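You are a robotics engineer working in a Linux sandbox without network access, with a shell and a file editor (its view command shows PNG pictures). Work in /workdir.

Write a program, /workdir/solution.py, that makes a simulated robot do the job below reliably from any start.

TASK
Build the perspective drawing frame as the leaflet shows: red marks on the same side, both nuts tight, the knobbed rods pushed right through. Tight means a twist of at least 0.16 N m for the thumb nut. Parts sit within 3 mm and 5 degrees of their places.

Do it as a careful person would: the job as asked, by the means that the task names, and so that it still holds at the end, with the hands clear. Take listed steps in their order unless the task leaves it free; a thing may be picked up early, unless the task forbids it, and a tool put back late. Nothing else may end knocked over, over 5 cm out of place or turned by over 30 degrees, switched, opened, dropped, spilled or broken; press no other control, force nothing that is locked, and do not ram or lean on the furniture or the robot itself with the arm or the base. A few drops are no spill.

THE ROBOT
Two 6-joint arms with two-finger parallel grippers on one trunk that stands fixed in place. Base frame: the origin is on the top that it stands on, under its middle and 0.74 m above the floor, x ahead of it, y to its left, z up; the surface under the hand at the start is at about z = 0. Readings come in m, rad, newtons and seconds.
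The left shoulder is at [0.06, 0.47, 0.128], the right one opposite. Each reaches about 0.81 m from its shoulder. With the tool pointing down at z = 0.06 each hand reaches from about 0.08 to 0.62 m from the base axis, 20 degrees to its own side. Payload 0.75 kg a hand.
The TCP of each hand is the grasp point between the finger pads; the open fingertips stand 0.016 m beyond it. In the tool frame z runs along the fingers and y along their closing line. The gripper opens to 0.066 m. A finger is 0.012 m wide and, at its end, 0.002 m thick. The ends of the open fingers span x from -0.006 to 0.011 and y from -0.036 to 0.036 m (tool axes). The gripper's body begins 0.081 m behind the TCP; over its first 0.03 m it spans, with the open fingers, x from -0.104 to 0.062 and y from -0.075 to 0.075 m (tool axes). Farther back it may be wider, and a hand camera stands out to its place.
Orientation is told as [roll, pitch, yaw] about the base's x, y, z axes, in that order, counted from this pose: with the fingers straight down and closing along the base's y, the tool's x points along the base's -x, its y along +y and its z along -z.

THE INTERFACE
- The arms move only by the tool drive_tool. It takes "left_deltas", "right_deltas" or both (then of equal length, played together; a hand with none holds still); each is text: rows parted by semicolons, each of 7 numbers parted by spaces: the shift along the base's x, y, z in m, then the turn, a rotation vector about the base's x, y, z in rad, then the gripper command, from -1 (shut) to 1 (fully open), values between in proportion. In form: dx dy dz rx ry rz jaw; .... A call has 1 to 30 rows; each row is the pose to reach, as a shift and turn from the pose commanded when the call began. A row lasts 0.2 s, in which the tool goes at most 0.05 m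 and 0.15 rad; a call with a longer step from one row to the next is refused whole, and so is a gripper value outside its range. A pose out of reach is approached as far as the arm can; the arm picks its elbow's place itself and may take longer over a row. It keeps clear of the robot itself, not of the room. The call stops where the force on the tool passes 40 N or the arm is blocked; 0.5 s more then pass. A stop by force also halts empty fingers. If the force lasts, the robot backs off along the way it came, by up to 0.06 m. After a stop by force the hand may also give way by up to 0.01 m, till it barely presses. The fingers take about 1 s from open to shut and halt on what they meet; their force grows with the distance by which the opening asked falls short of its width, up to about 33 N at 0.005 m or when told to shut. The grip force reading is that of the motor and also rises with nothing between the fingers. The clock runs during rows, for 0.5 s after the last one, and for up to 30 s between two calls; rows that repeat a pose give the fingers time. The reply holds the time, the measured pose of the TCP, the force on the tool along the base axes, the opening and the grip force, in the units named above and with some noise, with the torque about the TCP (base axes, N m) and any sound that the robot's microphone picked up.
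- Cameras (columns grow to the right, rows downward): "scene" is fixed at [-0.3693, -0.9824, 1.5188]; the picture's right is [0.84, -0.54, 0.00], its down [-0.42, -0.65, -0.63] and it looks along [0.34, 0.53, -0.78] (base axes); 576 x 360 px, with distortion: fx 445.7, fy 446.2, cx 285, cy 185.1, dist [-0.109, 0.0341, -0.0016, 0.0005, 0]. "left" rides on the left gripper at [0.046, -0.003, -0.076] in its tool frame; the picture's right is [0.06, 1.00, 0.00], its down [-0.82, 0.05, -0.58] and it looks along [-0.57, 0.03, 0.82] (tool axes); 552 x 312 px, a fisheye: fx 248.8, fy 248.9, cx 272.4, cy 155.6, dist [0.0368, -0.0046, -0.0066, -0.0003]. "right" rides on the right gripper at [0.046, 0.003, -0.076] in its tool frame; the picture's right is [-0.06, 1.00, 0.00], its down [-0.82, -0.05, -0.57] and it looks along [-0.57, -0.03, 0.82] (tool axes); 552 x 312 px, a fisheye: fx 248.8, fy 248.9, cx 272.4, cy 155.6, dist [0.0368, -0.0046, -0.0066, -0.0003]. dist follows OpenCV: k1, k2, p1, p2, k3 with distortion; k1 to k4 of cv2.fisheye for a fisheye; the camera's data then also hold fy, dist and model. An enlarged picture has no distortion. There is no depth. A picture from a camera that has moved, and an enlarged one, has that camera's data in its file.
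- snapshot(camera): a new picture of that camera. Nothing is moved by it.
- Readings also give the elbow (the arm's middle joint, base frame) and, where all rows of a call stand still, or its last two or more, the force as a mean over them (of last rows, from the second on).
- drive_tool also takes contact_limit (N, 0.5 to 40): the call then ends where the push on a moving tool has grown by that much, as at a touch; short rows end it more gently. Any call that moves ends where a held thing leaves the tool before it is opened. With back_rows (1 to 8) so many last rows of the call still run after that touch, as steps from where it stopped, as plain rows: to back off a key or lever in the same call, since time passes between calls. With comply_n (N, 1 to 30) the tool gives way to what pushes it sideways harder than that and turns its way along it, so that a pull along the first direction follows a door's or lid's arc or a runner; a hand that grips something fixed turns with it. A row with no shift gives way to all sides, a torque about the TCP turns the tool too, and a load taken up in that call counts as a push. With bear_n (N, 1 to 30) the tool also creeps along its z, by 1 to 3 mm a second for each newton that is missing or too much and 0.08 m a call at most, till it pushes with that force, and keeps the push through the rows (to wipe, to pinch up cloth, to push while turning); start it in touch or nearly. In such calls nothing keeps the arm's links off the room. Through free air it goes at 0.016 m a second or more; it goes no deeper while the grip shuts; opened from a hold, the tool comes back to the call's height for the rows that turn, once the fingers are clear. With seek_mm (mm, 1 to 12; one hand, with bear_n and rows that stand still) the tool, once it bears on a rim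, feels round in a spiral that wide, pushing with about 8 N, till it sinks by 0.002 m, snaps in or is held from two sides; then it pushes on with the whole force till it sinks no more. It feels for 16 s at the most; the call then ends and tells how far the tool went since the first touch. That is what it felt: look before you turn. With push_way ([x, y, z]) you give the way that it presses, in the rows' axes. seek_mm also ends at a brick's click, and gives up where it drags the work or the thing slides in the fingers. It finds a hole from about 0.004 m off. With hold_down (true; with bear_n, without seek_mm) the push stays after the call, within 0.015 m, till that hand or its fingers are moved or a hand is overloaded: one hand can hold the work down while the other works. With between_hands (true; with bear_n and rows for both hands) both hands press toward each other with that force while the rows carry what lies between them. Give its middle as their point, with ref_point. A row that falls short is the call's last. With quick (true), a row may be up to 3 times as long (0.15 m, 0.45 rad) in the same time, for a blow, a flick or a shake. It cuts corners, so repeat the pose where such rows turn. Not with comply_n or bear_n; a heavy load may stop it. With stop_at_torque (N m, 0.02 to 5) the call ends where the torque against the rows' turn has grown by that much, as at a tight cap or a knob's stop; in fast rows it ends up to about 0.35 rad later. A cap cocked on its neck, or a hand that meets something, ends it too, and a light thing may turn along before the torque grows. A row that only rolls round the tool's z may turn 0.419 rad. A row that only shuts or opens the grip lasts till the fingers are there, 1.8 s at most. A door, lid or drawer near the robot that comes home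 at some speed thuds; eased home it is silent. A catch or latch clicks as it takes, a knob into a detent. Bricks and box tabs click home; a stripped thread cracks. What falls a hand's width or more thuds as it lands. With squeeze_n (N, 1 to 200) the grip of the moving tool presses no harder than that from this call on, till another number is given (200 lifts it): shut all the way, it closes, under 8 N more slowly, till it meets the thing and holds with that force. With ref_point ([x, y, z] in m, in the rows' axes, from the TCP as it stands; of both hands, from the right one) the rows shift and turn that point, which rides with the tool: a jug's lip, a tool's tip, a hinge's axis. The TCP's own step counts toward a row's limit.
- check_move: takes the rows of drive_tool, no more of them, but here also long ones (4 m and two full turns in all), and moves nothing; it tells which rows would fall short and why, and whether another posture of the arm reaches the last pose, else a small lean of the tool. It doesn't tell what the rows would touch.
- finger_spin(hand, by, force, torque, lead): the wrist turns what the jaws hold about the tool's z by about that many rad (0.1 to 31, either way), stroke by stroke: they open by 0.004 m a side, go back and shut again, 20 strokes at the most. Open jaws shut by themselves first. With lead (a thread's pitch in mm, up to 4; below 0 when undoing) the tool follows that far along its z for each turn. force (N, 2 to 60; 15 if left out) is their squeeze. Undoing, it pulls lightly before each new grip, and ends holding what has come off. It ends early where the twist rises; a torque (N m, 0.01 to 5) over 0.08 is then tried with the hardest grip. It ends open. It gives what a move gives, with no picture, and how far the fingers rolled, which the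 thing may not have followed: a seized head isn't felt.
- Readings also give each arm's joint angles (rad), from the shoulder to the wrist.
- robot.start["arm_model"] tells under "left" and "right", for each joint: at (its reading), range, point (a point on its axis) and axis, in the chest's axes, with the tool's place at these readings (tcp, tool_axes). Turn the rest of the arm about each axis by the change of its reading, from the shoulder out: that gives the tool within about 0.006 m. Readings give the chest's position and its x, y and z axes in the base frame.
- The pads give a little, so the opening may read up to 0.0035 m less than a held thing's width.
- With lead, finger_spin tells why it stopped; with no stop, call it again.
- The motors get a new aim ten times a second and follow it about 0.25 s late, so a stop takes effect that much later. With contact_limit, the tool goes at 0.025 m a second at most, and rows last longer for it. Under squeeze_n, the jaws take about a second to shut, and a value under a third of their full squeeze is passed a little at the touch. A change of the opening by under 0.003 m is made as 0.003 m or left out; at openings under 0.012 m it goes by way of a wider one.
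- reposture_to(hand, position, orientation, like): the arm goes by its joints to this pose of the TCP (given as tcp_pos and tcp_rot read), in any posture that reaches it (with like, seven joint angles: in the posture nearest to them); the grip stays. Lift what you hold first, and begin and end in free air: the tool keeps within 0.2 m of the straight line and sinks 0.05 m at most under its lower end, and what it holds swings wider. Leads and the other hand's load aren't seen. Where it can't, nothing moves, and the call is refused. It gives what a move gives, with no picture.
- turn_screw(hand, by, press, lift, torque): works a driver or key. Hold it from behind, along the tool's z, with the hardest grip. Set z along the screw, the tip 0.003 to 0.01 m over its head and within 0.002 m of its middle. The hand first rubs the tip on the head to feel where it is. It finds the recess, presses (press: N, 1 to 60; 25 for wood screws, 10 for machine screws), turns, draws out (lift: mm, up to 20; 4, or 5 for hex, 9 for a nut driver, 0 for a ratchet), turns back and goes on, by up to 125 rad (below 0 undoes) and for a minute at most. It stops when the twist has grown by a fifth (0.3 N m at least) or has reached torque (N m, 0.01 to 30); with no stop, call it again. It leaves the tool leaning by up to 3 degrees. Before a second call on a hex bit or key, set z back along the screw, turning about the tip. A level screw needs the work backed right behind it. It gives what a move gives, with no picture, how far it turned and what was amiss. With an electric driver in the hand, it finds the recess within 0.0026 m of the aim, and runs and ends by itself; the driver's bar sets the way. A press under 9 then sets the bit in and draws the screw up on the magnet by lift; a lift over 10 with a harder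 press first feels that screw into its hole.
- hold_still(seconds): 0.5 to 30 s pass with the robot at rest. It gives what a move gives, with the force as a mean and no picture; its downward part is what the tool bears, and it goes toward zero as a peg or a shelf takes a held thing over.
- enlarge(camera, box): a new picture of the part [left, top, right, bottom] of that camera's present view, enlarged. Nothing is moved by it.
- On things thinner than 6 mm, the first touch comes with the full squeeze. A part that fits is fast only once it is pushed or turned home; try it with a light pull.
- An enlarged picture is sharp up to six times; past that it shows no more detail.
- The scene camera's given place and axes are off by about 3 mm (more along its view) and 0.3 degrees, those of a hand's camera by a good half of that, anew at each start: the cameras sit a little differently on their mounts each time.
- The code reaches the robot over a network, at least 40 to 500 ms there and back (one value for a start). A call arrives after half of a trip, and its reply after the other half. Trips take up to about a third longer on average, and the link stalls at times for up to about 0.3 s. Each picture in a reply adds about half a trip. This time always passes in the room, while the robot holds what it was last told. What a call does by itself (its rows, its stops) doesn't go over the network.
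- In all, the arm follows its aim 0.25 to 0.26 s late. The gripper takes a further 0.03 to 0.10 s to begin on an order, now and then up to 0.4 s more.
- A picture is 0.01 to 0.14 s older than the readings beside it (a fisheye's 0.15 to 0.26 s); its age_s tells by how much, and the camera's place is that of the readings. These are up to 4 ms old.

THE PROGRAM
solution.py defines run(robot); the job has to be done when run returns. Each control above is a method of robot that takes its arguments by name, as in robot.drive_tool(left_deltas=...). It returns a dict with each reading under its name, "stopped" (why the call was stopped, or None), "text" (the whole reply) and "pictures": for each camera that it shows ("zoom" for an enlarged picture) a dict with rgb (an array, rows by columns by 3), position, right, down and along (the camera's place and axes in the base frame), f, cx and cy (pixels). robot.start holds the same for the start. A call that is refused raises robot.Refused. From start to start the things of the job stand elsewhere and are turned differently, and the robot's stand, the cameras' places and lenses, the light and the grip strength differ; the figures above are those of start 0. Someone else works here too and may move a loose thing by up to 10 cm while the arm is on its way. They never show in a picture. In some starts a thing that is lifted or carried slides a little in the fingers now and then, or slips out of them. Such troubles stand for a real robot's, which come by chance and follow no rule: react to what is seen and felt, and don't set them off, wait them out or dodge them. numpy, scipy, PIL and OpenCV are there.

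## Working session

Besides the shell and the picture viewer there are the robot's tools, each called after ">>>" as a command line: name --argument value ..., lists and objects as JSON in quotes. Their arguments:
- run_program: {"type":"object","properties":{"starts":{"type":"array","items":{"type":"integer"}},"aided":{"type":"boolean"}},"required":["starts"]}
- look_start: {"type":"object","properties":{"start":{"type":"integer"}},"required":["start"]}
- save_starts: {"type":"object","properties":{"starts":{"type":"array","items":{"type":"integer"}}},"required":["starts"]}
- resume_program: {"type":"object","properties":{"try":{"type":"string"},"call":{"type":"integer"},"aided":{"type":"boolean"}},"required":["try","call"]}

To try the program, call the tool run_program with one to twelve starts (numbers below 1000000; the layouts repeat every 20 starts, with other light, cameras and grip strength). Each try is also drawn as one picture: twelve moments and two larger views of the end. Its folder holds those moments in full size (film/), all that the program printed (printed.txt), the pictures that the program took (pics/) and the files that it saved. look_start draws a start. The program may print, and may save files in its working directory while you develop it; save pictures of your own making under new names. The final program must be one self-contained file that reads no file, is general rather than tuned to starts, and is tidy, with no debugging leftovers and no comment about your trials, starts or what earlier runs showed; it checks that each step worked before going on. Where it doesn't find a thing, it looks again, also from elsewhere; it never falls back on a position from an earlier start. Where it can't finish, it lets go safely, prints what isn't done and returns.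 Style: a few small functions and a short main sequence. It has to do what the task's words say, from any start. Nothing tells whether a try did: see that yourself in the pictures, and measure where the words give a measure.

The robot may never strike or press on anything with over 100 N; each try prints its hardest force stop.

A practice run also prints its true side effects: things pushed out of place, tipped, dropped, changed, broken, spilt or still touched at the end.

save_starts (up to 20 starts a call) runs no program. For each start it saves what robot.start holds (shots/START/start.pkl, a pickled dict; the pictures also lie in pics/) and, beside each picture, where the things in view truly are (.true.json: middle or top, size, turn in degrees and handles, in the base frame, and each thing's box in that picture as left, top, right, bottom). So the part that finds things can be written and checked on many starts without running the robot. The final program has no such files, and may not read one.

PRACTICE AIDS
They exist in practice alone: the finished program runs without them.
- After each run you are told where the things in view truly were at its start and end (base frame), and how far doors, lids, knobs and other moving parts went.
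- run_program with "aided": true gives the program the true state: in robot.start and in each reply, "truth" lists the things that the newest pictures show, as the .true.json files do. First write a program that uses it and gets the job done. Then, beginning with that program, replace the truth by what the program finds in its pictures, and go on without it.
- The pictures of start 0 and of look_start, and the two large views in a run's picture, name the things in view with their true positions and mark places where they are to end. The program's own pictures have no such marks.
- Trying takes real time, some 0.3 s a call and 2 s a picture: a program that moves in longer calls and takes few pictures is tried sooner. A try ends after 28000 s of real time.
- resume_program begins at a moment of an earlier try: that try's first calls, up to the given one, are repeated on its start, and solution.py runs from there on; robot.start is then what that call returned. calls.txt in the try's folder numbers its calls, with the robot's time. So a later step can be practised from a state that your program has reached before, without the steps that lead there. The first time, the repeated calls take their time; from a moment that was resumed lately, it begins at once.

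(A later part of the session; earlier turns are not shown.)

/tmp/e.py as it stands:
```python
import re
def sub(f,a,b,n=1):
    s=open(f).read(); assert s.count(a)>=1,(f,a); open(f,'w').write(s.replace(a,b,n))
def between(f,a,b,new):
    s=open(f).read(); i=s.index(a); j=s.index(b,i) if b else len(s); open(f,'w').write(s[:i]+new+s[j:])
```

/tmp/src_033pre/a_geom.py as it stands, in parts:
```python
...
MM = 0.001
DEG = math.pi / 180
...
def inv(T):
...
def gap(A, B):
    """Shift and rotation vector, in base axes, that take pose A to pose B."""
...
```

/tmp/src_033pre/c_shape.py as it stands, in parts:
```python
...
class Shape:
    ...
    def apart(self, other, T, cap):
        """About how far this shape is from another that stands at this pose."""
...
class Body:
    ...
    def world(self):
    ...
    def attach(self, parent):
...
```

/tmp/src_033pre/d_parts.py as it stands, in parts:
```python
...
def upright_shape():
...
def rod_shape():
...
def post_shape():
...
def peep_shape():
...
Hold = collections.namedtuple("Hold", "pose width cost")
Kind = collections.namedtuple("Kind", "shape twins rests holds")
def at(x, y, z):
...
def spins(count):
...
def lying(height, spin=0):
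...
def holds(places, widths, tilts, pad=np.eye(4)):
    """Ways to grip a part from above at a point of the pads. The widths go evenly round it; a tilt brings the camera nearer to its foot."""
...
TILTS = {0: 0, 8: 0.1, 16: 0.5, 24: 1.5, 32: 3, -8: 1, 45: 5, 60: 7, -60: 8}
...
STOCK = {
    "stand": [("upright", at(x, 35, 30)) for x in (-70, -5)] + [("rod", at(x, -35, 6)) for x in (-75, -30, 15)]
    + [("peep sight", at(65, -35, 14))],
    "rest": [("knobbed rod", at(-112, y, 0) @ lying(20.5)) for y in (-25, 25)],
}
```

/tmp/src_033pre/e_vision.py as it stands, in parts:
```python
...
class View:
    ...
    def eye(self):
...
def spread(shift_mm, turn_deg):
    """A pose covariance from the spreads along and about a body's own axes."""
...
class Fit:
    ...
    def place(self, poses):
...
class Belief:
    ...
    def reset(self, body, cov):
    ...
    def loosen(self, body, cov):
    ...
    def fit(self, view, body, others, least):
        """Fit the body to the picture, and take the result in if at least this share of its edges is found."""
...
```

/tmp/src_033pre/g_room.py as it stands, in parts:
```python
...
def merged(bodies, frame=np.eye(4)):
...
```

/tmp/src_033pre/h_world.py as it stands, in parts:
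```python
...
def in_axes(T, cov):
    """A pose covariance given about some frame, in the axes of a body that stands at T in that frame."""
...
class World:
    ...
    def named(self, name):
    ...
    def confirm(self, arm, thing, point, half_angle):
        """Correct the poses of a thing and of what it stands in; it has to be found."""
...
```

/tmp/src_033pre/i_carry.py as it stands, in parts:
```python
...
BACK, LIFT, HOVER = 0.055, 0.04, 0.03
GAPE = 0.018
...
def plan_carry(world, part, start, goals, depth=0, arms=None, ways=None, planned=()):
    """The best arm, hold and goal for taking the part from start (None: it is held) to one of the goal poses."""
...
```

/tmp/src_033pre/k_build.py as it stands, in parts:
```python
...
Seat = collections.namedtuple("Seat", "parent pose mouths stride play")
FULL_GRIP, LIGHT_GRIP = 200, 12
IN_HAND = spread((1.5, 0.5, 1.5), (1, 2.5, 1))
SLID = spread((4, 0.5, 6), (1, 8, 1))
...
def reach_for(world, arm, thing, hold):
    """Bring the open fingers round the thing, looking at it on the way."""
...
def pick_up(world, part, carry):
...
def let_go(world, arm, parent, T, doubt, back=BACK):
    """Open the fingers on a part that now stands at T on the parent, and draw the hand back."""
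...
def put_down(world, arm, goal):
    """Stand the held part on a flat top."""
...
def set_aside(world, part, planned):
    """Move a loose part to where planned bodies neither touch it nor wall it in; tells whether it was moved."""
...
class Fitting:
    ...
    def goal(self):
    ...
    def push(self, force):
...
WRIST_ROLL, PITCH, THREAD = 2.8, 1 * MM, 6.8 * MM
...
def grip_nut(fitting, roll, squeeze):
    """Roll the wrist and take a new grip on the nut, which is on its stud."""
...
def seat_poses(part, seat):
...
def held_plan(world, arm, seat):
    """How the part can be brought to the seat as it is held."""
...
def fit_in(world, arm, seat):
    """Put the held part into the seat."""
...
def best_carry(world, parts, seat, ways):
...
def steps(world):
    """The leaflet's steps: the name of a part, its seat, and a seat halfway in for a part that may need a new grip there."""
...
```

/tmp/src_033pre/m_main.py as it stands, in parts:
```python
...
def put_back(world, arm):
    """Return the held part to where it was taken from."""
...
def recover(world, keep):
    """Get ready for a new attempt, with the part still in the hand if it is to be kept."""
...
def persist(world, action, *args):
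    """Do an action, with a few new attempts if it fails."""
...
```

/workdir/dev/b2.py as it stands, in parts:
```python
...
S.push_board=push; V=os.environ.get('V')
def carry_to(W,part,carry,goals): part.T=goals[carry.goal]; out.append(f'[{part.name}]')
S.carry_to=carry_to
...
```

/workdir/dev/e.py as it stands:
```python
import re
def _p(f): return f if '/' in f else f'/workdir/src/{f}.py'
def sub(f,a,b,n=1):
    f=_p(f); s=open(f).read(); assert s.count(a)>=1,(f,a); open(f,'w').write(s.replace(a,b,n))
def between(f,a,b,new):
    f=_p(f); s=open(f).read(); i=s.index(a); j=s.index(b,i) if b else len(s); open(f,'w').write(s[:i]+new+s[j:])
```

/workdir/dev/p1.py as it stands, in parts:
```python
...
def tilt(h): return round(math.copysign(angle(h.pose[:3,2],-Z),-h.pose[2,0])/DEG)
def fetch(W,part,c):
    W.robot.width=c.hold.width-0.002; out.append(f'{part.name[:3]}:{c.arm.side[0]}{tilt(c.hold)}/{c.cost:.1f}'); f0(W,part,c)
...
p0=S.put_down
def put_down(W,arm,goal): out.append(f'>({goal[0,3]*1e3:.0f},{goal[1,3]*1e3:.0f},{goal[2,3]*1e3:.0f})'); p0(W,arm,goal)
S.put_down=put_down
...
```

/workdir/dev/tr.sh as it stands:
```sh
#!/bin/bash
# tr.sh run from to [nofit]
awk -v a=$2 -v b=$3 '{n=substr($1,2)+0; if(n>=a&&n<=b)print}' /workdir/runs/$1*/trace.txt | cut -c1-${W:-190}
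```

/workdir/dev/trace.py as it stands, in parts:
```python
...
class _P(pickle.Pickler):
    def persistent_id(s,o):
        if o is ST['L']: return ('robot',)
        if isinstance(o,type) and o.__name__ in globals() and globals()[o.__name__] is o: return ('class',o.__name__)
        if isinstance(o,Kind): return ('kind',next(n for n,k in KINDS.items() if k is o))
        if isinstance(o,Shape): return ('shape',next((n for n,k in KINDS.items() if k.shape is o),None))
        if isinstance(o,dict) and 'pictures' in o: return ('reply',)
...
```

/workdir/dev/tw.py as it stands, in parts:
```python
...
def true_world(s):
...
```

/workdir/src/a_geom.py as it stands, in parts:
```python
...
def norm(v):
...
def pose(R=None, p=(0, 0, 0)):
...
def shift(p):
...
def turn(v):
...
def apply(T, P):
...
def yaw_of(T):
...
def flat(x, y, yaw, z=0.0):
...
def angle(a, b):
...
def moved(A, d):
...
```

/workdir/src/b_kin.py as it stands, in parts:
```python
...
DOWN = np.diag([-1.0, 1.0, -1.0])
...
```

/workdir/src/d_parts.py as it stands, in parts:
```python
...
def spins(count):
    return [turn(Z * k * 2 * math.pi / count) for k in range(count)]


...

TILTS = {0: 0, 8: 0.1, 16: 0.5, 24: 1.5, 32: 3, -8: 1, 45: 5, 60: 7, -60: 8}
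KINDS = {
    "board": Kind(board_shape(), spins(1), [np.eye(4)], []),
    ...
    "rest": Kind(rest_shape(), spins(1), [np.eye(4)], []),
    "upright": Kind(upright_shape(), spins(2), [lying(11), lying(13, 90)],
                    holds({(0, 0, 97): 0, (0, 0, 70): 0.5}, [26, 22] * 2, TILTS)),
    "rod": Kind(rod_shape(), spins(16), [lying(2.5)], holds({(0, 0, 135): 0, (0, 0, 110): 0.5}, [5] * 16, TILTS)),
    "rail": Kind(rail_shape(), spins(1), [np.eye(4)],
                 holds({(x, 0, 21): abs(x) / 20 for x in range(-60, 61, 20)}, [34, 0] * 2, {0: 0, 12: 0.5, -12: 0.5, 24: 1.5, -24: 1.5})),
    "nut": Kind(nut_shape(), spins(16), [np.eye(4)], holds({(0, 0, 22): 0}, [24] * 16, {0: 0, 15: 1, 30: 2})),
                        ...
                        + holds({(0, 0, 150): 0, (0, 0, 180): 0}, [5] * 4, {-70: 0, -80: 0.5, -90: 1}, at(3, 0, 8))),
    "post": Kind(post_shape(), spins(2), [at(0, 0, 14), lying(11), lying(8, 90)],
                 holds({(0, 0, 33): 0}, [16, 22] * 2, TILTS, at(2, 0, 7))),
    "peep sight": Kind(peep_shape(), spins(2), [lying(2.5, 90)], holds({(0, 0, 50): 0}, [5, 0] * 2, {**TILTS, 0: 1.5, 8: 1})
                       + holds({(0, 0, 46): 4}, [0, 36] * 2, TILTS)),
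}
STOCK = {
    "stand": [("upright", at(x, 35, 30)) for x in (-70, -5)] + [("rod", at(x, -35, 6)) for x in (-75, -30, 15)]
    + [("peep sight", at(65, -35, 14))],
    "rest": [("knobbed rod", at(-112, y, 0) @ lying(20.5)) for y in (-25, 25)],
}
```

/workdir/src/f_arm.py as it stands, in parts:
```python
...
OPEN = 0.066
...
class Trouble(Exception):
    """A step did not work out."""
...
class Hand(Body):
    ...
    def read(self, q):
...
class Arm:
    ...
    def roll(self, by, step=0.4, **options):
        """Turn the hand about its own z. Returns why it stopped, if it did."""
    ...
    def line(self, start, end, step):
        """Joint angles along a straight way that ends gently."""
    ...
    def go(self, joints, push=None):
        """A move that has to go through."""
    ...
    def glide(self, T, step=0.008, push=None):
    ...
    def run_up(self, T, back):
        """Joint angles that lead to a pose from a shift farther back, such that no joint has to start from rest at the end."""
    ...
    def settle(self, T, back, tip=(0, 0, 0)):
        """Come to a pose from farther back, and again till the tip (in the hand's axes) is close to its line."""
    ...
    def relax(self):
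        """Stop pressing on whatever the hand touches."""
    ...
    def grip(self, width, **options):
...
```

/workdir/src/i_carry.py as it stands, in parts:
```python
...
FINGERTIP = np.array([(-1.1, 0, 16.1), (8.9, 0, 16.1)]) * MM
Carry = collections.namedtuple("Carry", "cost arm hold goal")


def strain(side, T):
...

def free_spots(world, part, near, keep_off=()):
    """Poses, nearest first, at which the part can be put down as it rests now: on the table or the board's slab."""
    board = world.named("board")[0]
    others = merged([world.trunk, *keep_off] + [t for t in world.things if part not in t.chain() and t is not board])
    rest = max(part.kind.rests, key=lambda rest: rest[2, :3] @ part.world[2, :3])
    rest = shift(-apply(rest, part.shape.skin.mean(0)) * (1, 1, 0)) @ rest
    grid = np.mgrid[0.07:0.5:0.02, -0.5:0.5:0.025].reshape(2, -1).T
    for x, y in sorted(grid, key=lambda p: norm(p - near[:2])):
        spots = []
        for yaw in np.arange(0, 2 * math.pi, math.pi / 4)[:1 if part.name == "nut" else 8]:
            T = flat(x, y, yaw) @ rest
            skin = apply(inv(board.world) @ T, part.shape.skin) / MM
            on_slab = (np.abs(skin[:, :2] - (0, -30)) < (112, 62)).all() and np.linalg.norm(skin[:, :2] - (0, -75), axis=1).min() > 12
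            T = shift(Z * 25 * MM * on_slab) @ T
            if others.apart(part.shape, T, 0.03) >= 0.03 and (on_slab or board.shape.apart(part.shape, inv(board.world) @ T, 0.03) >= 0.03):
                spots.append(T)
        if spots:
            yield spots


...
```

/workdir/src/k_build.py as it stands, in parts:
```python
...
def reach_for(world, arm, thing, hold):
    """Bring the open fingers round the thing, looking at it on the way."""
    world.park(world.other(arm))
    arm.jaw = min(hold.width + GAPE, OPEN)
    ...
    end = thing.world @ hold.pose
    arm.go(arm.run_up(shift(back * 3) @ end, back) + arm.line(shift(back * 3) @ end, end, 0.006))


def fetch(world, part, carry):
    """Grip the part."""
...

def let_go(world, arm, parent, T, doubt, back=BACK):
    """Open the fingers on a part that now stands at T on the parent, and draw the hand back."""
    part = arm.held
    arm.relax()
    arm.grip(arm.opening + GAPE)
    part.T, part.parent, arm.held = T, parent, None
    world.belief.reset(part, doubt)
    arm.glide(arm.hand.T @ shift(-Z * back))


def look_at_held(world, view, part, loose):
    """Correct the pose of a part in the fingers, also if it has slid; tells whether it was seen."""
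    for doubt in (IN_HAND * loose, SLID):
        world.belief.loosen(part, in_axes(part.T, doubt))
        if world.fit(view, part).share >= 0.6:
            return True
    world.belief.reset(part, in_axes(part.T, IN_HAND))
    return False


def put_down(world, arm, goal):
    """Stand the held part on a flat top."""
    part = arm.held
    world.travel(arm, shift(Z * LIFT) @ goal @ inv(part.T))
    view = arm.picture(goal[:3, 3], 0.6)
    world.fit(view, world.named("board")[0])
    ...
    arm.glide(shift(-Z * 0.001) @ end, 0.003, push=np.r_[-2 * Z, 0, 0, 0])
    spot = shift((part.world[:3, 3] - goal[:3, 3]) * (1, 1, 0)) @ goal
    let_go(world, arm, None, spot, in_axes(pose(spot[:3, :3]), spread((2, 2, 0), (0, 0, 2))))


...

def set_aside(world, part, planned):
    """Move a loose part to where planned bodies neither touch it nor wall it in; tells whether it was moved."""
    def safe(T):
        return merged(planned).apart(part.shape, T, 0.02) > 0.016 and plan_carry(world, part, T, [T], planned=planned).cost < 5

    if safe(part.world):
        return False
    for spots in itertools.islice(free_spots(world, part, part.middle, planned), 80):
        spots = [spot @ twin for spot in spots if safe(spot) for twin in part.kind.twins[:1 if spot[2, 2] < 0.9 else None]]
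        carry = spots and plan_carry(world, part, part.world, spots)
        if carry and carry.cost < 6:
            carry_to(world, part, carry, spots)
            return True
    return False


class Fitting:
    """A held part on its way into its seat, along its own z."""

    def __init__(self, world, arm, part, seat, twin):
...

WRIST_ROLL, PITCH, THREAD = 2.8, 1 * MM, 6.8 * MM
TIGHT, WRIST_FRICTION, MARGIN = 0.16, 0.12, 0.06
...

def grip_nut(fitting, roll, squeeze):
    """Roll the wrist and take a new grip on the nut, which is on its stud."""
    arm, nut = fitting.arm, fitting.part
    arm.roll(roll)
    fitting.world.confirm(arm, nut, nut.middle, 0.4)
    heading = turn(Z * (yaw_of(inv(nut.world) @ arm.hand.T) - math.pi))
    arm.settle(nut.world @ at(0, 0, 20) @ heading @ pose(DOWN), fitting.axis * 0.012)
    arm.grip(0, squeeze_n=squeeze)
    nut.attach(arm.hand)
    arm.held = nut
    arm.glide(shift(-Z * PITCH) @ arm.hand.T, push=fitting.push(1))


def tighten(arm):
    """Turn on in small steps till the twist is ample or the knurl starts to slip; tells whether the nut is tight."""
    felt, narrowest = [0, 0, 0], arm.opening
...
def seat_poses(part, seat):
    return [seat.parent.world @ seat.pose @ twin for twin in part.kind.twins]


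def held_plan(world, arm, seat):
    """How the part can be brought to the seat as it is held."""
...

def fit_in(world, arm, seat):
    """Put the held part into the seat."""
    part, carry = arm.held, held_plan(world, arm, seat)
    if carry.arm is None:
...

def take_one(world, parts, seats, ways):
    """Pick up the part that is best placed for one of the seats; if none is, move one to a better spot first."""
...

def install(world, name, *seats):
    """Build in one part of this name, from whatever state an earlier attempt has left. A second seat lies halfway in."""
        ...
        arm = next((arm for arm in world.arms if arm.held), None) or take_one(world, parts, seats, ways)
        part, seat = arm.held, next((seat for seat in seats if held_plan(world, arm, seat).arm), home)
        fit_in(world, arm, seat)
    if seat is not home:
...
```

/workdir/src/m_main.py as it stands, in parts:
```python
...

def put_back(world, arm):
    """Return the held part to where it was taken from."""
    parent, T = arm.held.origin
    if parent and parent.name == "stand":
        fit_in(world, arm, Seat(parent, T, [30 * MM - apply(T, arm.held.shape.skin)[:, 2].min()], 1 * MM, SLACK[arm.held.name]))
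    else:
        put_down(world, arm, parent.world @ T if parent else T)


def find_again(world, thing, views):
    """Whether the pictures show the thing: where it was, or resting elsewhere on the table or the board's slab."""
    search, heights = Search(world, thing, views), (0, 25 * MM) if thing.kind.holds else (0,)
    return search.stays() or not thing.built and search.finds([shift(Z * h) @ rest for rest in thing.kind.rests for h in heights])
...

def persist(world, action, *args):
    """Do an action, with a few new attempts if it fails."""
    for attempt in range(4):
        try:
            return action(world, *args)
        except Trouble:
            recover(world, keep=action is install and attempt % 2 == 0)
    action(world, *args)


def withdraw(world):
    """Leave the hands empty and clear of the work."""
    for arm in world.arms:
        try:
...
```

View /workdir/v/a.png

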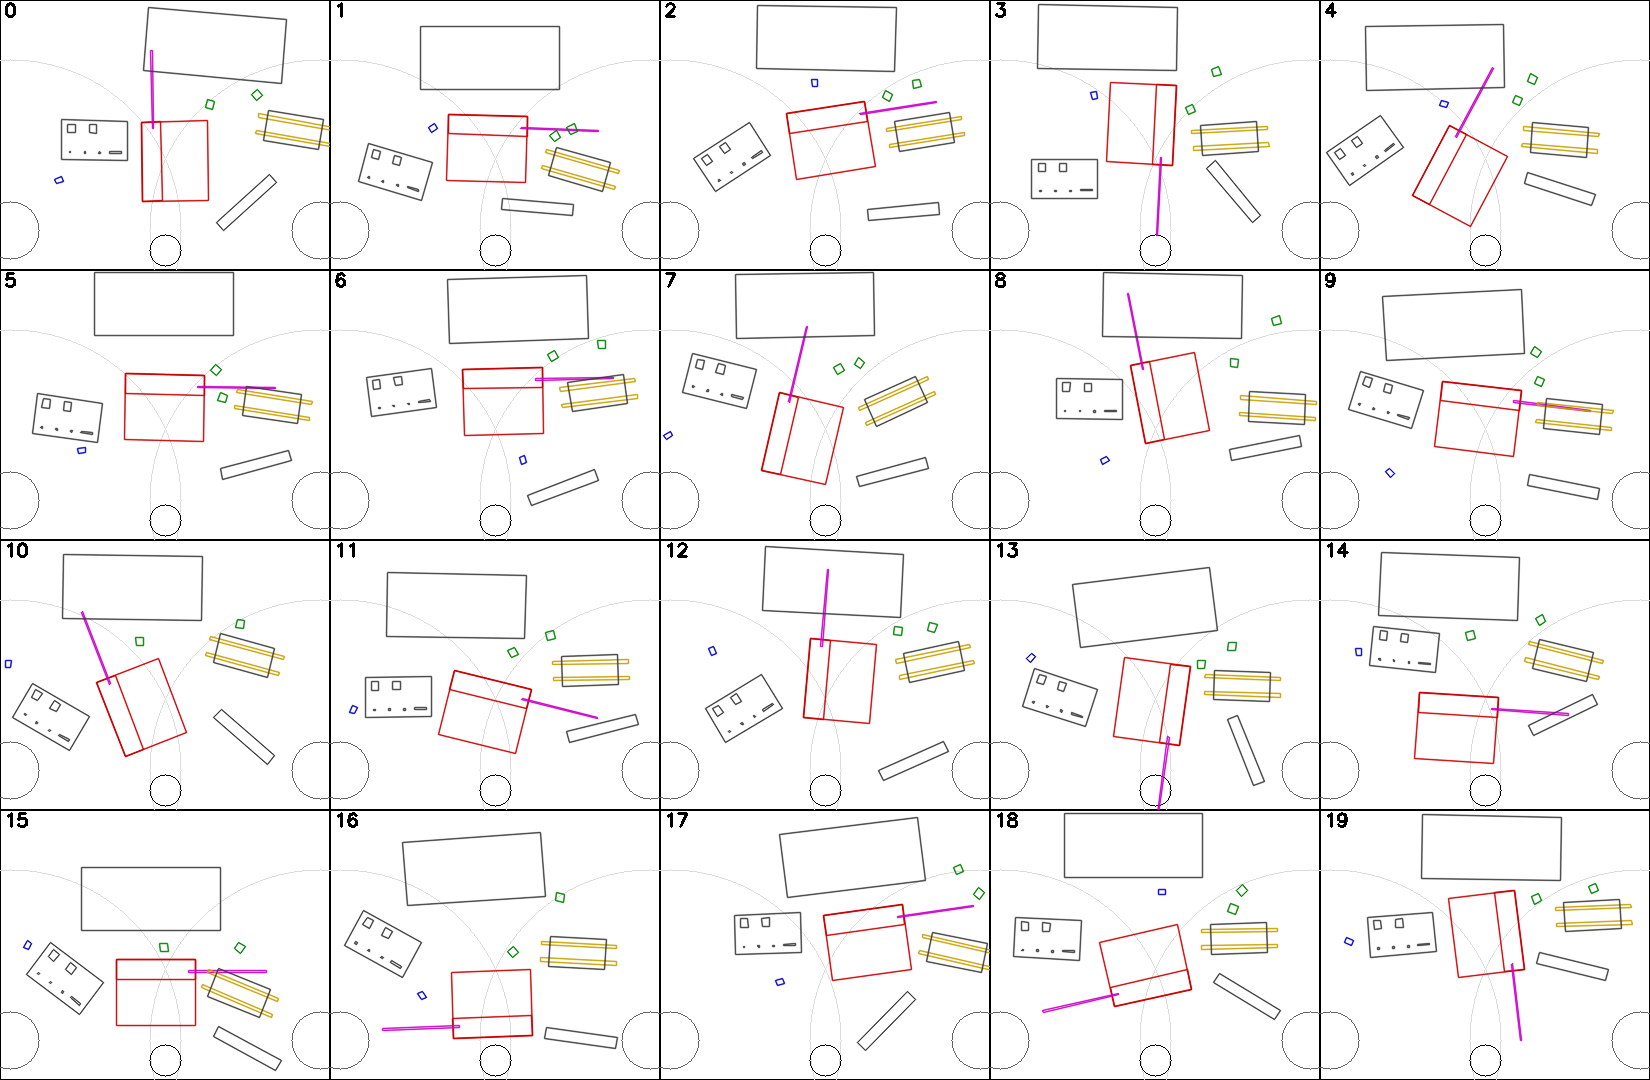

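```bash
cd /workdir/dev; cat > ly.py <<'E'
from tw import *
S.note=S.f1=S.d6=lambda *a:None
def tilt(h): return round(math.copysign(angle(h.pose[:3,2],-Z),-h.pose[2,0])/DEG)
def staged(s,upto,B=(0.21,0.025,-90)):
    """world with the board at the work pose and the first steps done; returns the next step"""
    W=true_world(s); W.named('board')[0].T=flat(B[0],B[1],B[2]*DEG)
    for k,st in enumerate(steps(W)):
        if k==upto: return W,st
        p=next(p for p in W.named(st[0]) if not p.built); p.parent,p.T,p.seat=st[1].parent,st[1].pose,st[1]
if __name__=='__main__':
    for upto,ways in ((10,holds({(0,0,33):0,(0,0,40):0},[16,22]*2,{t:0 for t in (45,60,75,90,-45,-60,-75,-90)},at(2,0,7))),
                      (11,holds({(0,0,44):0},[0,36]*2,{t:0 for t in (45,60,75,90,-45,-60,-75,-90)},at(4,0,13))),
                      (0,holds({(0,0,97):0},[26,22]*2,{t:0 for t in (45,60,75,90,-45,-60,-75,-90)},at(2,0,7))),
                      (1,holds({(0,0,97):0},[26,22]*2,{t:0 for t in (45,60,75,90,-45,-60,-75,-90)},at(2,0,7))),
                      (2,holds({(0,0,145):0},[5],{t:0 for t in (45,60,75,90,-45,-60,-75,-90)},at(4,0,13))),
                      (3,holds({(0,0,145):0},[5],{t:0 for t in (45,60,75,90,-45,-60,-75,-90)},at(4,0,13))),
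                      (4,holds({(0,0,145):0},[5],{t:0 for t in (45,60,75,90,-45,-60,-75,-90)},at(4,0,13)))):
        W,(name,seat,*_)=staged(15,upto); p=next(p for p in W.named(name) if not p.built); print(name,upto)
        for arm in W.arms:
            o=[]
            for h in ways:
                c=plan_carry(W,p,None,seat_poses(p,seat),seat.mouths[0],[arm],[h])
                if c.arm: o.append(f'{tilt(h)}/w{h.width*1e3:.0f}/z{h.pose[2,3]*1e3:.0f}:{c.cost:.1f}')
            print('  ',arm.side,*dict.fromkeys(o))
E
OMP_NUM_THREADS=1 python3 ly.py
```

```text
post 10
   left 45/w16/z39:1.5 -45/w16/z37:1.5 45/w16/z46:1.4 -45/w16/z44:1.4
   right 45/w16/z46:1.3 -45/w16/z44:1.4
peep sight 11
   left
   right
upright 0
   left 45/w26/z103:0.0 60/w26/z102:0.0 75/w26/z101:0.0 90/w26/z99:0.8 -45/w26/z101:0.0 -60/w26/z99:0.0 -75/w26/z97:0.0 45/w22/z103:0.0 -45/w22/z101:0.0
   right 45/w26/z103:0.0 60/w26/z102:0.0 75/w26/z101:0.0 90/w26/z99:0.2 -45/w26/z101:0.0 -60/w26/z99:0.0 -75/w26/z97:0.0 -90/w26/z95:1.6 45/w22/z103:0.0 60/w22/z102:2.3 75/w22/z101:2.8 -45/w22/z101:0.0 -60/w22/z99:2.3 -75/w22/z97:2.8
upright 1
   left 45/w26/z103:0.0 60/w26/z102:0.0 -45/w26/z101:0.0 -60/w26/z99:0.9 45/w22/z103:0.0 60/w22/z102:0.0 75/w22/z101:0.0 90/w22/z99:0.0 -45/w22/z101:0.0 -60/w22/z99:0.0 -75/w22/z97:0.0 -90/w22/z95:2.3
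   right 45/w26/z103:0.0 60/w26/z102:2.4
rod 2
   left 45/w5/z157:0.0 60/w5/z155:0.0 75/w5/z152:0.0 90/w5/z149:0.0 -45/w5/z151:0.0 -60/w5/z148:0.0 -75/w5/z145:0.0 -90/w5/z141:0.0
   right 45/w5/z157:0.0 60/w5/z155:0.2 -45/w5/z151:0.0 -60/w5/z148:0.8
rod 3
   left 45/w5/z157:0.0 60/w5/z155:0.0 75/w5/z152:0.0 90/w5/z149:0.0 -45/w5/z151:0.0 -60/w5/z148:0.0 -75/w5/z145:0.0 -90/w5/z141:0.0
   right 45/w5/z157:0.0 60/w5/z155:0.1 75/w5/z152:0.1 90/w5/z149:0.3 -45/w5/z151:0.0 -60/w5/z148:0.1 -75/w5/z145:0.1 -90/w5/z141:0.3
rod 4
   left 45/w5/z157:0.0 60/w5/z155:1.2 -45/w5/z151:0.0 -60/w5/z148:2.0
   right 45/w5/z157:0.0 -45/w5/z151:0.0
```

```bash
cd /workdir; python3 - <<'E'
exec(open('/workdir/dev/e.py').read())
between('d_parts','TILTS = {0: 0','KINDS = {','''TILTS = {0: 0, 8: 0.1, 16: 0.5, 24: 1.5, 32: 3, -8: 1}
ACROSS, PINCH = {-60: 7.5, -75: 7, -90: 7}, at(3.9, 0, 13.6)
''')
between('d_parts','    "upright": Kind(','    "rail": Kind(','''    "upright": Kind(upright_shape(), spins(2), [lying(11), lying(13, 90)],
                    holds({(0, 0, 97): 0, (0, 0, 70): 0.5}, [26, 22] * 2, TILTS | ACROSS)),
    "rod": Kind(rod_shape(), spins(16), [lying(2.5)], holds({(0, 0, 135): 0, (0, 0, 110): 0.5}, [5] * 16, TILTS)
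                + holds({(0, 0, 140): 0, (0, 0, 110): 0.5}, [5] * 2, {-75: 7.5, -90: 7}, PINCH)),
''')
between('d_parts','    "post": Kind(','STOCK = ','''    "post": Kind(post_shape(), spins(2), [at(0, 0, 14), lying(11), lying(8, 90)],
                 holds({(0, 0, 33): 0}, [16, 22] * 2, TILTS | ACROSS | {45: 5, 60: 6}, at(2, 0, 7))),
    "peep sight": Kind(peep_shape(), spins(2), [lying(2.5, 90)],
                       holds({(0, 0, 50): 0}, [5, 0] * 2, TILTS | {0: 1.5, 8: 1}) + holds({(0, 0, 46): 4}, [0, 36] * 2, TILTS)
                       + holds({(0, 0, 40): 0}, [0, 36] * 2, {60: 7.5, 75: 7} | ACROSS, PINCH)),
}
''')
sub('d_parts','''for y in (-25, 25)],
}
''','''for y in (-25, 25)],
}
STAND_HOLES = STOCK["stand"] + [("post", at(60, 35, 30))]
''')
between('i_carry','def free_spots',None,'''def rest_of(part):
    """The way in which the part rests on a flat top."""
    return max(part.kind.rests, key=lambda rest: rest[2, :3] @ part.world[2, :3])


def free_spots(world, part, rests, near, keep_off=()):
    """Poses, spot by spot and ever sparser away from near, at which the part can rest on the table or the board's slab."""
    board = world.named("board")[0]
    others = merged([world.trunk, *keep_off] + [t for t in world.things if part not in t.chain() and t is not board])
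    rests = [shift(-apply(rest, part.shape.skin.mean(0)) * (1, 1, 0)) @ rest for rest in rests]
    grid, found = np.mgrid[0.07:0.5:0.02, -0.5:0.5:0.025].reshape(2, -1).T, []
    for x, y in sorted(grid, key=lambda p: norm(p - near[:2])):
        if any(norm(p - (x, y)) < 0.001 * len(found) for p in found):
            continue
        spots = []
        for rest, spin in itertools.product(rests, spins(8)):
            T = flat(x, y, 0) @ spin @ rest
            skin = apply(inv(board.world) @ T, part.shape.skin) / MM
            on_slab = (np.abs(skin[:, :2] - (0, -30)) < (112, 62)).all() and np.linalg.norm(skin[:, :2] - (0, -75), axis=1).min() > 12
            T = shift(Z * 25 * MM * on_slab) @ T
            if not any(np.allclose(T, spot @ twin) for spot in spots for twin in part.kind.twins):
                if min(others.apart(part.shape, T, 0.03), 0.03 if on_slab else board.shape.apart(part.shape, inv(board.world) @ T, 0.03)) >= 0.03:
                    spots.append(T)
        if spots:
            found.append(np.array([x, y]))
            yield spots


def places(world, part):
    """Where the part can be left for a new grip: the stand and one of its free holes, or None and a pose on a flat top."""
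    stand = world.named("stand")[0]
    for name, T in STAND_HOLES:
        if name == part.name and not any(t.parent is stand and norm(gap(t.T, T)[:3]) < 0.01 for t in world.things):
            yield stand, T
    for spots in free_spots(world, part, part.kind.rests, np.array([0.2, 0.0])):
        yield from ((None, spot) for spot in spots)


def plan_relay(world, part, goals, depth, ways):
    """How to carry the part to a place from which it can be taken on to its goal, be it by way of further places."""
    best, found = Relay(np.inf, None, None, None), 0
    for _ in range(3):
        onward = []
        for parent, T in places(world, part):
            spot = parent.world @ T if parent else T
            cost = plan_carry(world, part, spot, goals, depth, ways=ways).cost
            if cost < best.cost:
                onward.append(spot)
                there = plan_carry(world, part, part.world, spot @ part.kind.twins)
                found += bool(there.arm)
                if cost + there.cost < best.cost:
                    best = Relay(cost + there.cost, there, parent, T @ part.kind.twins[there.goal])
            if found >= 6:
                break
        if found or not onward:
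            break
        goals, depth, ways = np.concatenate([spot @ part.kind.twins for spot in onward[::len(onward) // 16 + 1]]), 0, None
    return best
''')
sub('i_carry','''"cost arm hold goal")
''','''"cost arm hold goal")
Relay = collections.namedtuple("Relay", "cost carry parent pose")
''')
between('k_build','def carry_to','class Fitting','''def set_aside(world, part, planned):
    """Move a loose part to where planned bodies neither touch it nor wall it in; tells whether it was moved."""
    def safe(T):
        return merged(planned).apart(part.shape, T, 0.02) > 0.016 and plan_carry(world, part, T, [T], planned=planned).cost < limit

    limit = plan_carry(world, part, part.world, [part.world]).cost + 5
    if limit == np.inf or safe(part.world):
        return False
    for spots in free_spots(world, part, [rest_of(part)], part.middle, planned):
        spots = [spot @ twin for spot in spots if safe(spot) for twin in part.kind.twins]
        carry = spots and plan_carry(world, part, part.world, spots)
        if carry and carry.cost < limit + 1:
            pick_up(world, part, carry)
            put_down(world, carry.arm, spots[carry.goal])
            return True
    return False


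''')
between('k_build','def take_one','def install','''def leave_at(world, arm, parent, T):
    """Leave the held part at this pose on the parent: in a hole of the stand, or resting on a top."""
    if parent and parent.name == "stand":
        fit_in(world, arm, Seat(parent, T, [30 * MM - apply(T, arm.held.shape.skin)[:, 2].min()], 1 * MM, spread(0.5, 2)))
    else:
        put_down(world, arm, parent.world @ T if parent else T)


def take_one(world, parts, seats, ways):
    """Pick up the part that is best placed for one of the seats; if none is, move one to a better place first."""
    for _ in range(4):
        for seat in seats:
            carry, part = best_carry(world, parts, seat, ways)
            if carry.arm:
                pick_up(world, part, carry)
                return carry.arm
        relays = [(plan_relay(world, part, seat_poses(part, seats[0]), seats[0].mouths[0], ways), part) for part in parts]
        relay, part = min(relays, key=lambda plan: plan[0].cost)
        if not relay.carry:
            break
        pick_up(world, part, relay.carry)
        leave_at(world, relay.carry.arm, relay.parent, relay.pose)
    raise Trouble(f"no way is found to bring a {parts[0].name} to its seat")


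''')
between('m_main','def put_back','def find_again','''def put_back(world, arm):
    """Return the held part to where it was taken from, or else leave it at some other place."""
    part = arm.held
    for parent, T in itertools.chain([part.origin], places(world, part)):
        goals = (parent.world @ T if parent else T) @ part.kind.twins
        carry = held_plan(world, arm, goals, 0)
        if carry.arm:
            return leave_at(world, arm, parent, T @ part.kind.twins[carry.goal])
    raise Trouble(f"no place is found for the {part.name}")


''')
between('k_build','def held_plan','def fit_in','''def held_plan(world, arm, goals, depth):
    """How the part can be brought to one of the goal poses as it is held."""
    return plan_carry(world, arm.held, None, goals, depth, [arm], [Hold(inv(arm.held.T), arm.opening + 0.002, 0)])


''')
sub('k_build','part, carry = arm.held, held_plan(world, arm, seat)','part, carry = arm.held, held_plan(world, arm, seat_poses(arm.held, seat), seat.mouths[0])')
sub('k_build','''        part, seat = arm.held, next((seat for seat in seats if held_plan(world, arm, seat).arm), home)
''','''        part = arm.held
        seat = next((seat for seat in seats if held_plan(world, arm, seat_poses(part, seat), seat.mouths[0]).arm), home)
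''')
sub('d_parts','''    return [turn(Z * k * 2 * math.pi / count) for k in range(count)]''','''    return np.array([turn(Z * k * 2 * math.pi / count) for k in range(count)])''')
sub('k_build','''    return [seat.parent.world @ seat.pose @ twin for twin in part.kind.twins]''','''    return seat.parent.world @ seat.pose @ part.kind.twins''')
E
cd dev; cat > ly2.py <<'E'
from ly import *
def chain(W,p,seats):
    ways=[h for h in p.kind.holds if p.name!='nut' or h.pose[2,2]<-0.999]; o=[]; t0=time.time()
    for _ in range(4):
        for seat in seats:
            c,_=best_carry(W,[p],seat,ways)
            if c.arm: return ' '.join(o+[f'{c.arm.side[0]}{tilt(c.hold)}/{c.cost:.1f} SEAT {time.time()-t0:.0f}s'])
        r=plan_relay(W,p,seat_poses(p,seats[0]),seats[0].mouths[0],ways)
        if not r.carry: break
        p.parent,p.T=r.parent,r.pose; o.append(f'{r.carry.arm.side[0]}{tilt(r.carry.hold)}/{r.carry.cost:.1f}>{"stand" if r.parent else ""}({p.world[0,3]*1e3:.0f},{p.world[1,3]*1e3:.0f},{p.world[2,3]*1e3:.0f};{p.world[2,2]:.0f})')
    return ' '.join(o+[f'NONE {time.time()-t0:.0f}s'])
if __name__=='__main__':
    rng=np.random.default_rng(int(sys.argv[1]))
    if sys.argv[2]=='post':
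        for s in (15,19):
            W,(name,*seats)=staged(s,10); print(s,chain(W,W.named('post')[0],seats),flush=True)
    for upto in map(int,sys.argv[3:]):
        for k in range(4):
            s=int(rng.integers(20)); W,(name,*seats)=staged(s,upto); p=next(p for p in W.named(name) if not p.built); p.parent=None
            rests=[r for r in p.kind.rests if r[2,2]<0.9]
            p.T=next(free_spots(W,p,[rests[rng.integers(len(rests))]],rng.uniform((0.1,-0.4),(0.5,0.4))))[0]; m=shift(p.middle); p.T=m@turn(Z*rng.uniform(0,6.3)*(p.T[2,3]<0.02))@inv(m)@p.T
            print(s,name,upto,(p.middle*1e3).round(),chain(W,p,seats),flush=True)
E
(OMP_NUM_THREADS=1 timeout 550 python3 ly2.py 0 post 10 11 8 > /tmp/o1 2>&1 &  OMP_NUM_THREADS=1 timeout 550 python3 ly2.py 1 - 0 1 2 4 > /tmp/o2 2>&1; wait); cat /tmp/o1 /tmp/o2 | cut -c1-200
```

```text
15 l45/7.9>(190,0,39;1) l16/1.0 SEAT 5s
19 l45/9.0 SEAT 0s
17 post 10 [ 210. -375.    8.] r60/9.0>(190,-0,39;1) r16/1.0 SEAT 6s
3 post 10 [470.  75.   8.] r45/7.9>(190,-0,39;1) r16/1.0 SEAT 6s
12 post 10 [470. 250.   8.] l-75/12.8>(200,-10,33;0) l45/7.9>stand(309,215,30;1) l0/0.0 SEAT 114s
7 post 10 [110. 200.   8.] l45/9.3>stand(442,254,30;1) l0/0.0 SEAT 5s
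1 peep sight 11 [ 370. -150.    3.] r-90/12.3>(193,-73,28;0) l60/11.8>stand(186,251,14;1) l16/0.5 SEAT 62s
17 peep sight 11 [ 110. -300.    3.] NONE 90s
10 peep sight 11 [370. -75.   3.] NONE 112s
12 peep sight 11 [490. 150.   3.] NONE 143s
9 upright 0 [ 490. -275.   13.] r-75/13.2 SEAT 0s
4 upright 0 [230. 250.  11.] l-90/13.2>(210,-50,36;0) r-90/11.9 SEAT 2s
12 upright 0 [ 70. 200.  13.] l-75/11.3>stand(242,326,30;1) l16/0.5 SEAT 37s
16 upright 0 [ 430. -150.   11.] r-90/11.3 SEAT 0s
19 upright 1 [ 210. -225.   11.] NONE 184s
0 upright 1 [210.   0.  38.] l-75/10.4 SEAT 0s
14 upright 1 [390.  25.  13.] l-90/12.1 SEAT 0s
14 upright 1 [410.  25.  11.] NONE 171s
```

```bash
cd /workdir; pkill -f ly2.py; python3 - <<'E'
exec(open('/workdir/dev/e.py').read())
sub('d_parts','{60: 7.5, 75: 7} | ACROSS','{45: 8, 60: 7.5, -45: 8} | ACROSS')
sub('k_build','''    arm.go(arm.run_up(shift(back * 3) @ end, back) + arm.line(shift(back * 3) @ end, end, 0.006))
''','''    arm.go(arm.run_up(shift(back * 3) @ end, back) + arm.line(shift(back * 3) @ end, end, 0.006))
    if np.ptp(apply(thing.world, thing.shape.skin)[:, 2]) < 0.007:
        arm.glide(shift(-Z * 0.004) @ end, 0.002, push=np.r_[-2 * Z, 0, 0, 0])
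''')
between('k_build','def let_go','def put_down','''def let_go(world, arm, parent, T, doubt, back=BACK):
    """Open the fingers on a part that now stands at T on the parent, and draw the hand back."""
    part = arm.held
    arm.relax()
    arm.grip(arm.opening + GAPE if arm.holding else OPEN)
    part.T, part.parent, arm.held = T, parent, None
    world.belief.reset(part, doubt)
    arm.glide(arm.hand.T @ shift(-Z * back))


def look_at_held(world, view, part, loose):
    """Correct the pose of a part in the fingers, also if it has slid or swung; tells whether it was seen."""
    T = part.T
    for doubt, degrees in [(IN_HAND * loose, 0)] + [(SLID, degrees) for degrees in (0, 14, -14, 28, -28)]:
        part.T = turn(Y * degrees * DEG) @ T
        world.belief.loosen(part, in_axes(part.T, doubt))
        least = 0.75 if degrees else 0.6
        if world.fit(view, part, least).share >= least:
            return True
    part.T = T
    world.belief.reset(part, in_axes(T, IN_HAND))
    return False


''')
sub('k_build','''    spot = shift((part.world[:3, 3] - goal[:3, 3]) * (1, 1, 0)) @ goal
''','''    off = gap(goal, part.world)
    if norm(off[:3]) > 0.008:
        raise Trouble(f"the {part.name} does not come down where it should")
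    spot = shift(off[:3] * (1, 1, 0)) @ goal
''')
between('k_build','def grip_nut','def tighten','''def grip_nut(fitting, roll, squeeze):
    """Roll the wrist and take a new grip on the nut, which is on its stud."""
    arm, nut = fitting.arm, fitting.part
    arm.jaw = NUT_GAPE
    arm.roll(roll)
    fitting.world.confirm(arm, nut, nut.middle, 0.4)
    heading = turn(Z * (yaw_of(inv(nut.world) @ arm.hand.T) - math.pi))
    arm.settle(nut.world @ at(0, 0, 20) @ heading @ pose(DOWN), fitting.axis * 0.012)
    close_on(arm, nut, 24 * MM, squeeze)
    nut.attach(arm.hand)
    arm.held = nut
    arm.glide(shift(-Z * PITCH) @ arm.hand.T, push=fitting.push(1))


''')
sub('k_build','WRIST_ROLL, PITCH, THREAD = 2.8, 1 * MM, 6.8 * MM','WRIST_ROLL, PITCH, THREAD, NUT_GAPE = 2.8, 1 * MM, 6.8 * MM, 50 * MM')
between('k_build','def fetch','    part.origin','''def close_on(arm, part, width, squeeze):
    """Shut the fingers, which have to meet the part at its width."""
    arm.grip(0, squeeze_n=squeeze)
    if not max(width - 0.005, 0.0015) < arm.opening < width + 0.003:
        arm.grip(width + GAPE)
        arm.glide(arm.hand.T @ shift(-Z * BACK))
        raise Trouble(f"the fingers missed the {part.name}")


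def fetch(world, part, carry):
    """Grip the part."""
    arm, hold, world.in_work = carry.arm, carry.hold, part
    reach_for(world, arm, part, hold)
    off = gap(np.eye(4), inv(arm.hand.T) @ part.world @ hold.pose)
    close_on(arm, part, hold.width, FULL_GRIP)
''')
between('m_main','def persist','def withdraw','''def persist(world, action, *args):
    """Do an action, with a few new attempts if it fails."""
    for attempt in range(ATTEMPTS):
        try:
            if attempt:
                recover(world, keep=action is install and attempt % 2 == 1)
            return action(world, *args)
        except Trouble:
            if attempt == ATTEMPTS - 1:
                raise


''')
sub('m_main','def put_back','ATTEMPTS = 6\n\n\ndef put_back')
E
grep -n "def fit" -A22 src/e_vision.py | sed -n 1,60p; cd dev;  (OMP_NUM_THREADS=1 timeout 550 python3 p1.py 15 2 > /tmp/o1 2>&1 &  OMP_NUM_THREADS=1 timeout 550 python3 p1.py 19 1 > /tmp/o2 2>&1; wait); cat /tmp/o1 /tmp/o2 | cut -c1-600 | tail
```

```text
350:    def fit(self, view, body, others, least):
351-        """Fit the body to the picture, and take the result in if at least this share of its edges is found."""
352-        free = [b for b in dict.fromkeys(view.camera.chain() + body.chain()) if b in self.slots]
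353-        rates = self.rates(free)
354-        prior = rates @ self.cov @ rates.T + block_diag(*[b.jitter for b in free])
355-        fit = Fit(view, body, free, prior, others).search()
356-        gone, fit.result = fit.gone(), inv(view.camera.world) @ body.world
357-        fit.place(fit.first)
358-        if fit.share >= least:
359-            gain = self.cov @ rates.T @ fit.prior
360-            self.cov = self.cov - gain @ (prior - fit.cov) @ gain.T
361-            self.cov = (self.cov + self.cov.T) / 2
362-            for thing, slot in self.slots.items():
363-                thing.correct(gain[slot] @ gone)
364-        return fit
15 nut:r0/2.1 >(350,-75,0) B(205,30,-90) 8s upr:l16/0.5 upr:l0/0.0 rod:l8/0.1 rod:l0/0.0 rod:l0/0.0 rai:r-12/2.1 nut:r0/2.1 nut:r30/5.9 >(190,0,25) nut:l0/3.1 kno:r-70/3.4 kno:r-45/2.1 kno:r-70/1.4 kno:r-45/2.1 pos:l45/9.1 pos:l0/0.0 pee:l16/0.5 | 63s sim 730
2 B(207,12,-97) 5s upr:l16/0.9 upr:l0/0.0 rod:l8/0.2 rod:l0/0.1 rod:l0/0.0 rai:r-12/2.4 nut:r0/2.1 nut:r0/2.7 >(190,25,25) nut:l0/2.7 kno:r-45/2.4 kno:r-45/2.2 pos:l24/2.5 pee:l16/0.5 | 47s sim 680
19 B(206,18,-90) 13s upr:l16/0.6 upr:l0/0.0 rod:l8/0.1 rod:l0/0.0 rod:l0/0.0 rai:r-12/2.0 nut:r0/2.1 nut:r0/2.8 >(190,0,25) nut:l0/2.8 kno:r-45/2.1 kno:r-45/2.1 pos:l45/7.5 pos:l0/0.0 pee:l16/0.5 | 65s sim 805
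1 rai:r0/2.8 >(70,-150,0) B(225,28,-92) 9s upr:l16/0.6 upr:l0/0.0 rod:l8/0.1 rod:l0/0.0 rod:l0/0.0 rai:r-12/2.1 nut:r0/2.1 nut:r0/2.1 >(190,-0,25) nut:l0/2.1 kno:r-60/5.6 kno:r-70/1.3 kno:r-45/2.1 pos:l0/0.3 pee:l16/0.5 | 54s sim 713
```

```bash
cd /workdir; W=170 dev/tr.sh 028_start245 405 450 | grep -v "fit@" | cut -c1-150 | head -70
```

```text
[405 894s] fetch -> opening 33.7
[406 897s]    r n7 to (171.0 -268.8 60.6) miss (-1.3 -1.9 -0.4)(-0.3 0.1 0.2) F(-0.2 0.3 -4.1) op 33.7  
[408 907s]    r n41 to (309.5 23.5 231.8) miss (-28.2 4.9 8.5)(0.8 -0.3 -2.5) F(-4.2 -9.1 -5.0) op 33.7  
[409 907s] look -> True off (-5.9 -28.4 60.0)(1.1 2.1 -2.6)
[410 911s]    r n11 to (310.3 24.5 210.2) miss (-22.5 3.1 5.1)(0.1 0.4 -2.5) F(5.9 10.0 2.8) op 33.7  
[411 914s]    r n10 to (310.3 24.5 210.2) miss (-15.8 0.8 1.0)(-0.5 0.8 -2.2) F(6.2 10.4 2.6) op 33.7  
[412 916s]    r n9 to (310.3 24.5 210.2) miss (-10.7 -0.6 -2.0)(-0.8 0.8 -2.2) F(5.8 10.8 2.8) op 33.7  
[412 916s] line_up -> (0.2 -11.2 26.0)
[413 916s] look -> True off (0.3 -11.0 26.2)(-0.6 -0.7 -2.2)
[414 919s]    r n9 to (310.4 24.6 210.2) miss (-5.3 -3.0 -2.4)(-0.9 0.9 -2.3) F(5.0 8.3 2.3) op 33.7  
[415 922s]    r n9 to (310.4 24.6 210.2) miss (-3.6 -2.5 -3.3)(-0.9 0.9 -1.8) F(5.9 8.7 3.4) op 33.7  
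[416 924s]    r n9 to (310.4 24.6 210.2) miss (-2.9 -1.1 -3.8)(-0.8 0.8 -1.3) F(6.1 9.1 3.8) op 33.7  
[416 924s] line_up -> (1.2 -3.3 24.2)
[417 924s] look -> True off (1.4 -3.3 24.5)(-1.3 -0.7 -1.2)
[418 929s]    r n15 to (310.2 24.9 200.9) miss (-2.1 0.5 -2.3)(-0.4 0.6 -0.6) F(5.5 10.1 2.8) op 33.7 push 
[418 929s] peck rail (-0.5 -2.3 -2.2)
[418 929s] enter -> 24 True (-0.5 -2.3 16.8)
[419 931s]    r n5 to (310.2 24.9 181.9) miss (-1.0 2.0 11.6)(1.0 -0.3 -0.5) F(3.1 5.9 10.6) op 33.7 push 
[420 931s] look -> True off (-0.7 -0.7 12.9)(0.8 -6.5 -0.6)
[421 933s]    r n7 to (310.5 23.5 181.0) miss (-0.4 5.5 11.4)(1.1 -0.0 0.0) F(2.6 4.4 11.7) op 33.7 push 
[422 933s] look -> True off (-3.8 0.0 13.2)(0.1 -6.0 0.0)
[422 933s] wiggle (5, 0.003) at (-3.8 0.0 13.2)
[423 940s]    r n26 to (310.6 22.6 192.8) miss (1.0 3.5 -0.8)(-0.4 1.0 0.7) F(5.3 5.3 5.7) op 33.7 push 
[424 941s]    r n4 to (310.6 22.6 179.6) miss (1.6 5.8 12.3)(1.0 0.3 0.8) F(2.7 3.0 12.0) op 33.7 push 
[425 941s] look -> True off (-4.4 1.9 13.5)(-0.4 -6.2 0.7)
[425 941s] wiggle (5, 0.006) at (-4.4 1.9 13.5)
[426 948s]    r n26 to (310.7 21.6 192.3) miss (1.1 6.1 -0.7)(-0.2 1.3 1.0) F(4.0 5.4 4.2) op 33.7 push 
[427 949s]    r n4 to (310.7 21.6 178.8) miss (0.9 7.4 12.4)(0.9 0.7 1.2) F(2.0 3.6 11.3) op 33.7 push 
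[428 949s] look -> True off (-5.7 1.3 13.3)(-0.8 -6.3 1.0)
[428 949s] wiggle (8, 0.006) at (-5.7 1.3 13.3)
[429 956s]    r n26 to (310.8 20.7 191.1) miss (1.6 7.2 -0.8)(-0.3 1.6 2.1) F(3.6 3.7 6.9) op 33.7 push 
[430 958s]    r n4 to (310.8 20.7 177.8) miss (0.7 8.7 12.2)(0.9 0.9 2.2) F(2.4 2.0 12.8) op 33.7 push 
[431 958s] look -> True off (-7.3 1.1 13.4)(-0.8 -6.5 2.1)
[431 958s] wiggle (8, 0.003) at (-7.3 1.1 13.4)
[432 964s]    r n26 to (310.9 19.8 189.9) miss (0.4 8.1 -0.6)(-0.0 1.9 2.9) F(4.4 2.9 7.1) op 33.7 push 
[433 966s]    r n5 to (310.9 19.8 176.5) miss (-0.0 10.2 12.5)(1.5 1.4 3.2) F(2.6 0.0 12.6) op 33.7 push 
[434 966s] look -> True off (-8.4 0.4 13.7)(-0.9 -6.7 3.1)
[435 969s]    r n8 to (310.9 19.2 174.8) miss (1.3 10.9 11.5)(1.9 1.3 4.0) F(2.0 -0.3 14.1) op 33.7 push 
[436 969s] look -> True off (-8.8 1.7 13.6)(-1.2 -7.2 3.5)
[436 969s] press_home -> False (-8.8 1.7 13.6)
[437 970s]    r n1 to (312.3 30.1 186.3) miss (3.8 2.8 2.5)(0.4 1.4 3.2) F(-2.6 -10.7 -3.7) op 33.7 push 
[438 972s]    r n6 to (316.1 32.9 226.7) miss (-5.7 8.4 1.0)(0.6 1.7 4.4) F(-0.1 -1.3 -3.2) op 33.7 push 
[438 972s] TROUBLE in install the rail does not go into its seat
[438 972s] recover keep=True
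[439 974s]    l n2 to (197.0 420.5 290.0) miss (-1.3 0.7 0.6)(-0.1 0.1 0.4) F(-1.1 1.1 -3.7) op 21.8  
[439 974s] install ===== rail
[439 974s] TROUBLE in install the rail cannot be brought to its seat as it is held
[439 974s] recover keep=False
[440 975s]    l n2 to (195.7 421.2 290.6) miss (-0.0 -0.1 0.1)(-0.0 -0.0 -0.0) F(0.6 0.1 -0.3) op 21.8  
[440 975s] put_down (172.2 -270.7 0.0)
[442 986s]    r n42 to (173.3 -273.8 55.5) miss (28.9 2.5 8.3)(3.2 1.3 3.7) F(0.5 0.5 5.9) op 33.7  stopped in row 13 (right hand): the force on the t
[442 986s] TROUBLE in put_down the right arm was stopped: stopped in row 13 (right hand): the force on the tool passed its limit at 47 N (the readings
[442 986s] TROUBLE in recover the right arm was stopped: stopped in row 13 (right hand): the force on the tool passed its limit at 47 N (the readings 
[442 986s] put_down (172.2 -270.7 0.0)
[443 989s]    r n9 to (173.3 -273.8 55.5) miss (7.7 1.8 10.1)(1.3 0.4 0.9) F(1.9 -1.1 0.1) op 33.7  
[445 990s]    r n10 to (173.2 -274.0 25.9) miss (7.1 2.2 38.3)(1.5 0.6 1.3) F(2.4 -0.2 -0.2) op 33.7  
[446 993s]    r n10 to (173.2 -274.0 25.9) miss (-0.9 0.2 37.9)(0.8 2.1 0.7) F(-2.1 -1.5 1.5) op 33.7  
[447 996s]    r n17 to (173.2 -274.0 16.9) miss (-4.4 -0.8 47.0)(0.4 2.7 0.9) F(1.2 -0.1 0.3) op 33.7 push 
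[448 997s]    r n1 to (168.8 -274.8 64.0) miss (-5.5 -0.3 50.6)(0.8 3.6 1.7) F(-0.7 2.3 -3.8) op 33.7 push 
[450 1001s]    r n8 to (181.6 -322.6 135.4) miss (0.3 -4.6 58.7)(1.0 2.8 1.7) F(-2.4 1.1 -0.5) op 51.4  
```

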